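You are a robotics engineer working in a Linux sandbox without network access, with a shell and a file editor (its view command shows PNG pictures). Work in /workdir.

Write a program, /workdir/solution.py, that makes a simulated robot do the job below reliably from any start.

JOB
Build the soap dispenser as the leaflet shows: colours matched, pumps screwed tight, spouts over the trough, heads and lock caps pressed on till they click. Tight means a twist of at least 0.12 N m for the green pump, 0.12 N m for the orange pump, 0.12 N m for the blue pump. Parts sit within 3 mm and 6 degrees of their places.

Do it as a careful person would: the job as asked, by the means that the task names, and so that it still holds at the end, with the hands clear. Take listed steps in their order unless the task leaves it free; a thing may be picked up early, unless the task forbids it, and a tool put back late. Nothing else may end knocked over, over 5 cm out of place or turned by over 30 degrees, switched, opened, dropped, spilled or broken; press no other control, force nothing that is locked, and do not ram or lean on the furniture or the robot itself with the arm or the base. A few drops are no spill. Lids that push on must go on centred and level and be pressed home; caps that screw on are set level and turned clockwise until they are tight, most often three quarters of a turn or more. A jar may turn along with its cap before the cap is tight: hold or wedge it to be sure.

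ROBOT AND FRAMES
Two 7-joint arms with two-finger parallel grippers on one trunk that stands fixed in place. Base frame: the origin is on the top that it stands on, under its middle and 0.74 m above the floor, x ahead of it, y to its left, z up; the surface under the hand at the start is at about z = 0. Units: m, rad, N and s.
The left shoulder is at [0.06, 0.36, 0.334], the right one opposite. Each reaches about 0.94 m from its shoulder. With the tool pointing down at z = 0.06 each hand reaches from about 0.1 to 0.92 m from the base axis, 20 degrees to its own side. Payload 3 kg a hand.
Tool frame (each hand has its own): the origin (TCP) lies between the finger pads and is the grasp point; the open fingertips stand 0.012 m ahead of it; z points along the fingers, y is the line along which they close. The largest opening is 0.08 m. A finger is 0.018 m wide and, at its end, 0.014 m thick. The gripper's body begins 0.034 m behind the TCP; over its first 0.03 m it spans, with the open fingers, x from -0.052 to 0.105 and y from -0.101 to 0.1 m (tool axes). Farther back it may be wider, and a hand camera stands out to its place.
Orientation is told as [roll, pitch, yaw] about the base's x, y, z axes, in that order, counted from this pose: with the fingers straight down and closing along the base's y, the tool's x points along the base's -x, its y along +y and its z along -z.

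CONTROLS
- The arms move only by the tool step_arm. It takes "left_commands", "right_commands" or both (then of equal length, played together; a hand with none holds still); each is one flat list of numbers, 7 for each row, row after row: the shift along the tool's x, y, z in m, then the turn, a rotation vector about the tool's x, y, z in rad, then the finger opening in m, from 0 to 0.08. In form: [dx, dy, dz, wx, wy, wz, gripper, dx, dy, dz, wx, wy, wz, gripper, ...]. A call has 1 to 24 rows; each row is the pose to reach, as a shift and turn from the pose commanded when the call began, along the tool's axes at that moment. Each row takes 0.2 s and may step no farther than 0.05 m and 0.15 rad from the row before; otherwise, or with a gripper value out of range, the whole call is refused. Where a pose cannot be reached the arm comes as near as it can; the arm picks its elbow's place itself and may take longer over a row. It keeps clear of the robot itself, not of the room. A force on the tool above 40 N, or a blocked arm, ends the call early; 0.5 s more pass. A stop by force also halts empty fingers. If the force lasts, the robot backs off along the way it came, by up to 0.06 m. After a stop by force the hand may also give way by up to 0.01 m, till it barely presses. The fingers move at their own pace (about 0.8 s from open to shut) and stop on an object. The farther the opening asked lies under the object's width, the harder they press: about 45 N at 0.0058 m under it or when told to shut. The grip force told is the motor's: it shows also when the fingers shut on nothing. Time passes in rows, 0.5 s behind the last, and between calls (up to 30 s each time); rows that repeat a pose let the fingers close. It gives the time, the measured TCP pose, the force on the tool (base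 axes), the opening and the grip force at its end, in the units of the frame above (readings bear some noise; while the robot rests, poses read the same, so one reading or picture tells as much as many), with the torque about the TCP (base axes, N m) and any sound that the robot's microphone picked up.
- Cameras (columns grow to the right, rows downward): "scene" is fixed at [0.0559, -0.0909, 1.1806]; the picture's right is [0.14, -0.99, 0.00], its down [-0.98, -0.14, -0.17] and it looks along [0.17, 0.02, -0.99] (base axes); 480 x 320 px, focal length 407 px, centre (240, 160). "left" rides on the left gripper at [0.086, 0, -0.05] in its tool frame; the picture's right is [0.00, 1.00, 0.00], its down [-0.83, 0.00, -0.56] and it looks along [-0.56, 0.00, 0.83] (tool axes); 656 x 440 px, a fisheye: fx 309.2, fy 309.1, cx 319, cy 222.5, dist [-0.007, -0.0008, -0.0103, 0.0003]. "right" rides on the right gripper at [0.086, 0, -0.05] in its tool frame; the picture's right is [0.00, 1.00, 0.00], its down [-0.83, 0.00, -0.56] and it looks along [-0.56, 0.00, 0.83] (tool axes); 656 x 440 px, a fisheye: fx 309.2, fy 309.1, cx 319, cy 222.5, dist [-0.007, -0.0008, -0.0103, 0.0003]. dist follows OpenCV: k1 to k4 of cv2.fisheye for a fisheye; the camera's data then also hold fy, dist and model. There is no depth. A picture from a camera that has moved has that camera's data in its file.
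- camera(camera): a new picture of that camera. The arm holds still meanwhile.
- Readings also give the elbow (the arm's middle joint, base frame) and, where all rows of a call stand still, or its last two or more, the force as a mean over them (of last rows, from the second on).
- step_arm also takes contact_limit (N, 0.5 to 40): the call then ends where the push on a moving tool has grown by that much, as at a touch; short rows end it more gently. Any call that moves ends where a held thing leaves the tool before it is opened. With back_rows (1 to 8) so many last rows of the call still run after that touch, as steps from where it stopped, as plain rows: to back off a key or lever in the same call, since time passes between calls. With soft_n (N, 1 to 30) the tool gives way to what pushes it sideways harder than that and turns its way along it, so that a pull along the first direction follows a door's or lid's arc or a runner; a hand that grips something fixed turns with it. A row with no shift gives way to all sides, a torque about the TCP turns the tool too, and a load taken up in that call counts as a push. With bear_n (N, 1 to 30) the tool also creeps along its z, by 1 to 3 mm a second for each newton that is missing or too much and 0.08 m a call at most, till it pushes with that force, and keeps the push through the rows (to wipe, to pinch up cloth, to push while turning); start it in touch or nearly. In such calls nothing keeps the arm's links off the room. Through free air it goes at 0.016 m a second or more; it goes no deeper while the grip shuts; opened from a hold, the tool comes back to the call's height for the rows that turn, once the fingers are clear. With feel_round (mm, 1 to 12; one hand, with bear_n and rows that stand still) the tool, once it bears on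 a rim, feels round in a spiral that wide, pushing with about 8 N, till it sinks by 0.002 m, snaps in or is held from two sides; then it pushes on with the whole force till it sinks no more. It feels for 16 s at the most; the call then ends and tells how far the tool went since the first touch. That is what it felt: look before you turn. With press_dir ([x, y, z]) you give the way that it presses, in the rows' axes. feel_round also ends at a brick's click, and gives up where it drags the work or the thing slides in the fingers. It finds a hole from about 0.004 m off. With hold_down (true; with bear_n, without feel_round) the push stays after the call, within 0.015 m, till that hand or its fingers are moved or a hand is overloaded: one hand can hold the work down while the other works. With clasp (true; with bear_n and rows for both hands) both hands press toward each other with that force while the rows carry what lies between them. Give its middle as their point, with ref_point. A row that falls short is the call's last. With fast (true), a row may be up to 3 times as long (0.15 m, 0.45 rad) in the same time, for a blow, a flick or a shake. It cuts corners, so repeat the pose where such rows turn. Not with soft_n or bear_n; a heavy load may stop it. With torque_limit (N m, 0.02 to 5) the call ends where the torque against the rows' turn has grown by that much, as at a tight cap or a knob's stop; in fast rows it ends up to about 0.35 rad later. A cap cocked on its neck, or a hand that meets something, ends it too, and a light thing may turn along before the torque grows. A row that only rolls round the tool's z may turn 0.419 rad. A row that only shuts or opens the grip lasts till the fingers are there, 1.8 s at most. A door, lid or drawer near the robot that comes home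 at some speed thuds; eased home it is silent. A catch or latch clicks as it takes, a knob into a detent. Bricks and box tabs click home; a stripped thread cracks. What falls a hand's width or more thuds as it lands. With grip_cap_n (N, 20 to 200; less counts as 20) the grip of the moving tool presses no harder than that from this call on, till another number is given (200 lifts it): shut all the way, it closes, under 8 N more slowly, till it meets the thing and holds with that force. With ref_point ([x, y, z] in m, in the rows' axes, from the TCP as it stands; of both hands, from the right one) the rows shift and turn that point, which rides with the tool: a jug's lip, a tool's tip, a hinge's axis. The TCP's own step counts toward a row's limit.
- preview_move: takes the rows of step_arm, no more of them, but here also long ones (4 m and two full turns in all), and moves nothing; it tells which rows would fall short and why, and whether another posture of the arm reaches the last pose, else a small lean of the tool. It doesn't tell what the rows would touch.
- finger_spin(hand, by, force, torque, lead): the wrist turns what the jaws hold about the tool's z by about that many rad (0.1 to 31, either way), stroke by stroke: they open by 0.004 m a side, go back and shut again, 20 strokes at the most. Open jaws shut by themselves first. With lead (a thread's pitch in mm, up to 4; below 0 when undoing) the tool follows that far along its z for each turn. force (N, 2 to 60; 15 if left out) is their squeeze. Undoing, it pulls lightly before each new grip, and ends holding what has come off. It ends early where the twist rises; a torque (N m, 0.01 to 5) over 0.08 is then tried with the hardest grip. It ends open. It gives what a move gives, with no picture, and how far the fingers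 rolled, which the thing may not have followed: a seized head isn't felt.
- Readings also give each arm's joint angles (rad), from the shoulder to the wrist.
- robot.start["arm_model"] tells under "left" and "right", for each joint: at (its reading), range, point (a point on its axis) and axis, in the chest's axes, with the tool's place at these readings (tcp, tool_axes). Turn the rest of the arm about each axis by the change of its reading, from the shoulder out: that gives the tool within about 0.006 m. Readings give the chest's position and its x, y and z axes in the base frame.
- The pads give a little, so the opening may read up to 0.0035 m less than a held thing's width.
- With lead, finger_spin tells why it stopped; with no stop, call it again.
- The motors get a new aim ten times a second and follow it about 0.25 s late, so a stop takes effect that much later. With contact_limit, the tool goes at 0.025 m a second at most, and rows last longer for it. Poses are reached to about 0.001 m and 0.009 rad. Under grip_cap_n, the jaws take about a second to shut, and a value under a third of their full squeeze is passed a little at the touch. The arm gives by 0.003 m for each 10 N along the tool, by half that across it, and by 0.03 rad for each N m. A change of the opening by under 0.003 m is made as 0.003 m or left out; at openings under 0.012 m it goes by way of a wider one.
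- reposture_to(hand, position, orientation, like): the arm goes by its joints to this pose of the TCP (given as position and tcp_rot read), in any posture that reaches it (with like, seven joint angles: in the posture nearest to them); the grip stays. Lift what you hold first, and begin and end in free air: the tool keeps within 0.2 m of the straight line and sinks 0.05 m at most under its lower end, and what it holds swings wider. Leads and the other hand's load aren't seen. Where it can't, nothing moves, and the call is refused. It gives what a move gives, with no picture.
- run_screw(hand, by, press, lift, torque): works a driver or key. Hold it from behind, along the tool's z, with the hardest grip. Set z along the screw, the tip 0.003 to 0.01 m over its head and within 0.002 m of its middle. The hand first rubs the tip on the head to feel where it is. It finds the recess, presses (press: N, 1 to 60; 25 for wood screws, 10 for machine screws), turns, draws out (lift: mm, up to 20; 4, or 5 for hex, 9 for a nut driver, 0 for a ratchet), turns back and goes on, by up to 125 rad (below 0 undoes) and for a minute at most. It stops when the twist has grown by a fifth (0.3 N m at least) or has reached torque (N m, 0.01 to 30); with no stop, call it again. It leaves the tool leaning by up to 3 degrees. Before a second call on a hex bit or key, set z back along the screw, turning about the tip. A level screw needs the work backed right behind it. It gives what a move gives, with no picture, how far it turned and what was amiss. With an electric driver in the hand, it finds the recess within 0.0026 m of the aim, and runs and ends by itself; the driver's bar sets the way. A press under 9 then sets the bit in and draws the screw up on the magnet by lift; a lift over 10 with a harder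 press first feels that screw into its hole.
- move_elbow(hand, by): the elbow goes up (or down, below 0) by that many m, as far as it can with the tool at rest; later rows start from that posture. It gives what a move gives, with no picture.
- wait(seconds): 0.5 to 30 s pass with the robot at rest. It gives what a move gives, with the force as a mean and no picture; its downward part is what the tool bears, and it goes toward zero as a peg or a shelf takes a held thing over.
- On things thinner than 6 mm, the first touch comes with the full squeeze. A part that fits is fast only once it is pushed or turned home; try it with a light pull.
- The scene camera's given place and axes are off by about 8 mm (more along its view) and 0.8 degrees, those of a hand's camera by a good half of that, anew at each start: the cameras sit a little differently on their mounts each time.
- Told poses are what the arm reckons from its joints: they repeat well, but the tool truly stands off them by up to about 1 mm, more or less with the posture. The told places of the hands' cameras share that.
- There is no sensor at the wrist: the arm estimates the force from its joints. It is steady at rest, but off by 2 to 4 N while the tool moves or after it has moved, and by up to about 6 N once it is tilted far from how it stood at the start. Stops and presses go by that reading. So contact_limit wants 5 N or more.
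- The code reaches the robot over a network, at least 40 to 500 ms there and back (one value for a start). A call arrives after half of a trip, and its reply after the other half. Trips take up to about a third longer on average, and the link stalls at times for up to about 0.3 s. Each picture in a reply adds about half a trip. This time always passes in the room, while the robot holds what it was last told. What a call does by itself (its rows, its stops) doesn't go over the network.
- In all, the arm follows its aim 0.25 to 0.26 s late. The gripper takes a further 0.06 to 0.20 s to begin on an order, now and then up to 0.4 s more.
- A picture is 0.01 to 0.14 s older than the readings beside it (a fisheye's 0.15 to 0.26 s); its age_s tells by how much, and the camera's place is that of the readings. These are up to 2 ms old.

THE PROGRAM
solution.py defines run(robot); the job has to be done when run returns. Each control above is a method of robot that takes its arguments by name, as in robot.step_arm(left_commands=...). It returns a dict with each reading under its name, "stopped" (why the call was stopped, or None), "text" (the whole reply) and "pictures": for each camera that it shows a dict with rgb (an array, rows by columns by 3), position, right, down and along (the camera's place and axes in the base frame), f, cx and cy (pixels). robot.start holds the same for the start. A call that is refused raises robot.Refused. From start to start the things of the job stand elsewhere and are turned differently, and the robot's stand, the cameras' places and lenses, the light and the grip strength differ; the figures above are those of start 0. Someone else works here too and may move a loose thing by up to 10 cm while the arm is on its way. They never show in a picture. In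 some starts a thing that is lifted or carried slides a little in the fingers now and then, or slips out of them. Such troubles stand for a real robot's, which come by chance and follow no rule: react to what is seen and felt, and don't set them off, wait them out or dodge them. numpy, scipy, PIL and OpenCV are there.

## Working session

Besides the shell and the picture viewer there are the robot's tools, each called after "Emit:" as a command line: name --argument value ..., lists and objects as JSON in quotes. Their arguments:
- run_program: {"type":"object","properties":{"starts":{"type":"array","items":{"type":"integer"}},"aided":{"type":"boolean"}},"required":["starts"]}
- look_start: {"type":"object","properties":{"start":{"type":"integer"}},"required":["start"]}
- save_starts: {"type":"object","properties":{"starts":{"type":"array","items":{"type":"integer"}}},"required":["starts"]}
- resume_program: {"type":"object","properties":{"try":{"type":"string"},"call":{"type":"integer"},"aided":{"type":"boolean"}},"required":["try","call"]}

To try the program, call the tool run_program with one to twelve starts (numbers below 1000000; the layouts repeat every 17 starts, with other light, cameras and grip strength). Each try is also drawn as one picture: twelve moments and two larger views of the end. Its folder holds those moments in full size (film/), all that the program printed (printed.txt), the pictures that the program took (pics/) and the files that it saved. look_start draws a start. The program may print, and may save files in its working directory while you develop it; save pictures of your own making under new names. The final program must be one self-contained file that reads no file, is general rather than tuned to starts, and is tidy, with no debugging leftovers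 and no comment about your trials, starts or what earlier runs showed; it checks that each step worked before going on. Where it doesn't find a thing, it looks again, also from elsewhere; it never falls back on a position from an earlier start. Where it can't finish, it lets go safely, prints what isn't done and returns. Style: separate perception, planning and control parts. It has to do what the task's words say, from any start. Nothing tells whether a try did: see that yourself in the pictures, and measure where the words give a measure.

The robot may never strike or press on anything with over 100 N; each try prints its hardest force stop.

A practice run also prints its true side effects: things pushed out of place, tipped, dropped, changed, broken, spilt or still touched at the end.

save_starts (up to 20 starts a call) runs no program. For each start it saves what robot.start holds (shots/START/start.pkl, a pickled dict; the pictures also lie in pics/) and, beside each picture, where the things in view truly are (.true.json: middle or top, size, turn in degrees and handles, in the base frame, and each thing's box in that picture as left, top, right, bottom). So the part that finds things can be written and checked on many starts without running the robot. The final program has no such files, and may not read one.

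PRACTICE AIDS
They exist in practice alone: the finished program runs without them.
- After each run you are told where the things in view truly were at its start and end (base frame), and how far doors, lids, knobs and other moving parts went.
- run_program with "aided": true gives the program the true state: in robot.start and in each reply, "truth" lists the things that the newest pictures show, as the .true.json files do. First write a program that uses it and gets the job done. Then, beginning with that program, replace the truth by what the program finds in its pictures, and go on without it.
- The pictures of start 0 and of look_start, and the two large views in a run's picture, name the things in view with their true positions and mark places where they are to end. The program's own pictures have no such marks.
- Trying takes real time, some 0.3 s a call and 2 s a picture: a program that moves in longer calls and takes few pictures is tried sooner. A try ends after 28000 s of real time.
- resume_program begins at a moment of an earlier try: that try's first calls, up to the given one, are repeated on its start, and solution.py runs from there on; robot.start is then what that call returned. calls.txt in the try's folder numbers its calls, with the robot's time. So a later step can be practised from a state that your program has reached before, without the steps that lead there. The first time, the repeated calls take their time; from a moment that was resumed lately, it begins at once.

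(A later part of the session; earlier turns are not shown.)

```bash
cd /workdir && wc -l src/*.py && free -m && cat mk.sh dev/hook.py lg.sh
```

```text
   103 src/a_geom.py
   195 src/b_shape.py
   105 src/c_arm.py
   254 src/d_kit.py
   278 src/e_view.py
   391 src/f_find.py
   516 src/g_plan.py
   197 src/h_control.py
    94 src/i_scout.py
   308 src/j_job.py
  2441 total
               total        used        free      shared  buff/cache   available
Mem:            3984         369        3384          13         474        3615
Swap:              0           0           0
#!/bin/sh
# usage: mk.sh [dev files...]
cd /workdir; { for f in src/*.py; do cat $f; printf '\n\n'; done; for f in "$@"; do cat $f; done; } > solution.py
import pickle,time
np.set_printoptions(precision=3,suppress=True,linewidth=170)
_LOG=open('log.txt','w'); CLK=[0]
def log(*a): print(*a,file=_LOG,flush=True)
_print=print
def print(*a,**k):
    _print(*a,**k)
    if 'file' not in k: log('!!',*a)
def show(T): return '['+' '.join(f'{x:.1f}' for x in T[:3,3]*1000)+'|'+' '.join(f'{x:.1f}' for x in np.degrees(turn_of(T)))+']'
_vi=View.__init__
def _vi2(s,picture,*a): _vi(s,picture,*a); s.pic={k:picture[k] for k in('rgb','f','fy','cx','cy','dist')}; s.opening=a[1]
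View.__init__=_vi2
_lk=Hand.look; NV=[0]
def _lk2(s):
    v=_lk(s); v.side=s.name; NV[0]+=1; v.n=NV[0]; w=s.world
    v.load=s.load and (w.parts.index(s.load.part),s.load.held)
    if w.stand.pose is not None: pickle.dump(dict(vdict(v),world=wdict(w)),open(f'v{v.n}.pkl','wb'))
    return v
Hand.look=_lk2
def vdict(v): return dict(pic=v.pic,tool=v.tool,mount=v.camera.mount,tint=v.camera.table_tint,balls=v.balls,hand=v.side,opening=v.opening,load=v.load,n=v.n)
def wdict(w): return dict(table=w.table,things=[(t.pose,None if t.on is None else w.fixtures.index(t.on)) for t in w.fixtures+w.parts],in_hand=[k for k,p in enumerate(w.parts) if p.in_hand],askew=[k for k,p in enumerate(w.parts) if p.askew])
_loc=locate; NL=[0]; QUIET=[0]
def locate(w,views):
    QUIET[0]=1; before=wdict(w); d=_loc(w,views); NL[0]+=1; QUIET[0]=0
    pickle.dump(dict(views=[vdict(v) for v in views],before=before,after=wdict(w)),open(f'locate{NL[0]}.pkl','wb'))
    moved=[f'{t}{show(t.pose)}' for t,(P,_) in zip(w.fixtures+w.parts,before['things']) if P is not None and t.pose is not None and distance(P,t.pose)>0.006]
    log('locate',NL[0],len(views),'doubt',[str(t) for t in d],'moved',moved); return d
_cal=calibrate
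def calibrate(t,g,V,sc):
    QUIET[0]=1; f,M=_cal(t,g,V,sc); QUIET[0]=0
    if f.support>0.5: log('cal',len(V),round(f.support,2),show(inverse(V[0].camera.mount)@M))
    return f,M
_fit=fit
def fit(thing,guess,views,play,*a,**k):
    f=_fit(thing,guess,views,play,*a,**k)
    if not QUIET[0] and NL[0]: log(f'     fit v{views[-1].n} {thing} {play[0]*1000:.1f}',show(inverse(guess)@f.pose),f'{f.support:.2f}/{f.count}')
    return f
_rd=Hand._read
def _rd2(s,r):
    CLK[0]=r.get('clock')
    try: _rd(s,r)
    finally:
        if s.stopped or r.get('heard'): log(f'     t={CLK[0]} z={s.pose[2,3]*1000:.1f} F={s.force} Tz={s.torque[2]:.2f} w={s.width}',r.get('heard') or '',s.stopped[:150])
Hand._read=_rd2
def _trace(cls,name,before,after=None):
    f=getattr(cls,name)
    def g(s,*a,**k):
        if before: log(before(s,*a,**k))
        r=f(s,*a,**k)
        if after: log(after(s,r,*a,**k))
        return r
    setattr(cls,name,g)
_trace(Builder,'take',lambda s,w:f"== t={CLK[0]} cpu={time.process_time():.0f} take {w.part} {w.hand} grip#{w.part.kind.grips.index(w.grip) if w.grip in w.part.kind.grips else -1} {w.grip.cost:.1f}+{w.take.cost:.1f}+{w.leave.cost:.1f} {'' if w.seats else 'RELAY '+show(w.leave.place)}",lambda s,r,w:f'   took {r} w={s.crew.hands[w.hand].width}')
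def _rel(s,h): p=h.load.part; return show(inverse(s.world.goal(p,p.pose))@p.pose)
_trace(Builder,'seat',lambda s,h,short:f'   touch {_rel(s,h)} short={short}',lambda s,r,h,short:f'   seated {_rel(s,h)} fast={h.load.part.fast}')
_trace(Builder,'recover',lambda s,afresh:f'== t={CLK[0]} recover {afresh}',lambda s,r,afresh:f'   recovered t={CLK[0]} cpu={time.process_time():.0f}')
_trace(Scout,'seek_stand',None,lambda s,r,h:f'   seek {r} {show(s.world.stand.pose)}{tline(s.world.stand)}')
_trace(Builder,'screw',lambda s,p:f'== t={CLK[0]} screw {p}',lambda s,r,p:f'   screwed t={CLK[0]}')
_trace(Builder,'tap_home',lambda s,p:f'== t={CLK[0]} tap {p}')
_trace(Hand,'steer',None,lambda s,r,t,P:f'   miss {((apply(s.pose,P)-apply(t,P))[:,:2]*1000).round(1).tolist()}')

# ---- truth logging (aided tries only)
KN={'dispenser stand':STAND,'square bottle':BOTTLE,'name plate':PLATE,'lock bar':BAR,'drip trough':TROUGH,'pump':PUMP,'pump head':HEAD,'lock cap':CAP}
MID={STAND:(0,0,.0535),BOTTLE:(0,0,.051),PLATE:(0,0,.016),BAR:(0,0,.003),TROUGH:(0,0,.0085),PUMP:(0,0,-.0146),HEAD:(0,-.0205,.01),CAP:(0,0,.0097)}
TRUTH=[None]; SEEN={}
def truth_of(th):
    best=None
    for t in TRUTH[0] or []:
        n=t['name']; col=n.split()[0] if n.split()[0] in COLOURS else ''
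        if KN.get(n[len(col):].strip()) is th.kind and col==th.colour:
            e=np.array(t['centre'])-apply(th.pose,MID[th.kind])
            if best is None or np.linalg.norm(e)<np.linalg.norm(best[0]): best=(e,t)
    return best
def tline(th):
    b=truth_of(th)
    if not b: return ''
    e,t=b; return f" T{(e@th.pose[:3,:3]*1000).round(1).tolist()} yaw{np.degrees(wrap(np.radians(t['yaw'])-yaw_of(th.pose),2*math.pi/th.kind.turns)) if th.kind.turns!=ROUND else 0:.1f} tilt{t['tilt']}/{np.degrees(tilt_of(th.pose)):.0f}"
class Spy:
    def __init__(s,r): s._r=r
    def __getattr__(s,k): return getattr(s._r,k)
    def camera(s,**k):
        r=s._r.camera(**k); TRUTH[0]=r.get('truth')
        for t in TRUTH[0] or []:
            old=SEEN.get(t['name']); c=np.array(t['centre']); SEEN[t['name']]=(c,t['yaw'],t['tilt'])
            held=any(p.in_hand and t['name'].startswith(p.colour) and KN.get(t['name'][len(p.colour):].strip()) is p.kind for p in W[0].parts)
            if held: SEEN[t['name']]=None
            elif old and t['name']!='lock cap' and (np.linalg.norm(c-old[0])>0.0035 or abs(t['tilt']-old[2])>4): log(f"   ** v{NV[0]+1} {t['name']} {old[0]} -> {c} yaw {old[1]}->{t['yaw']} tilt {t['tilt']}")
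        return r
W=[None]
_bi=Builder.__init__
def _bi2(s,robot): _bi(s,Spy(robot)); W[0]=s.world
Builder.__init__=_bi2
_fih=fit_in_hand
def fit_in_hand(world,part,held,view):
    f=_fih(world,part,held,view); log(f'   hand v{view.n} before{tline(replace(part,pose=view.tool@held))} after{tline(replace(part,pose=view.tool@f.pose))} d={show(inverse(held)@f.pose)}'); return f
_vd=vdict
def vdict(v): return dict(_vd(v),truth=TRUTH[0])
_cf=confirm
def confirm(world,thing,views,shift):
    r=_cf(world,thing,views,shift)
    if shift<=1 and thing.kind in MID: log(f'       {thing} {r}{tline(thing)}')
    return r
_pl=Hand.play
def _pl2(s,tools,**o):
    t0=s.torque[2]; r=_pl(s,tools,**o)
    if len(tools)==2 and tools[0] is tools[1]: log(f'     test Tz {t0:.2f} -> {s.torque[2]:.2f} lag {angle_between(s.pose,tools[0]):.3f} z={s.pose[2,3]*1000:.1f}')
    if 'torque_limit' in o: log(f'     stroke {r} Tz {t0:.2f} -> {s.torque[2]:.2f} Fz {s.force[2]} z={s.pose[2,3]*1000:.1f} w={s.width}')
    return r
Hand.play=_pl2
_fis=fit_in_seat
def fit_in_seat(world,part,view):
    got=[]; global fit; f0=fit
    def fit(*a,**k): got.append(f0(*a,**k)); return got[-1]
    try: r=_fis(world,part,view)
    finally: fit=f0
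    log(f'   inseat v{view.n} {part} {bool(r)} {show(inverse(part.pose)@got[0].pose)} {got[0].support:.2f}/{got[0].count}{tline(part)}'); return r
_ff=find_fallen
def find_fallen(world,survey,part):
    f=_ff(world,survey,part); log(f'   fallen {part} {show(f.pose)} {f.support:.2f}/{f.count} askew={part.askew}{tline(replace(part,pose=f.pose))}'); return f
def _rp(s,**k):
    try: return s._r.reposture_to(**k)
    except s._r.Refused as e:
        log('   REFUSED',k['hand'],'from',W[0].postures[k['hand']].round(3).tolist(),'to',ARMS[k['hand']].from_readings(np.array(k['like'])).round(3).tolist(),'other',W[0].postures[OTHER[k['hand']]].round(2).tolist(),e); raise
Spy.reposture_to=_rp
#!/bin/sh
# lg.sh run from-pattern count
grep -v '^     fit\|^   miss' runs/$1/log.txt | sed 's/stopped in row [0-9]* (\(left\|right\) hand): the force on the tool changed.*/TOUCH/; s/; the commanded pose.*//; s/left_\|right_//g' | grep -m${5:-1} -B${3:-0} -A${4:-20} -- "$2" | cut -c1-${W:-200}
```

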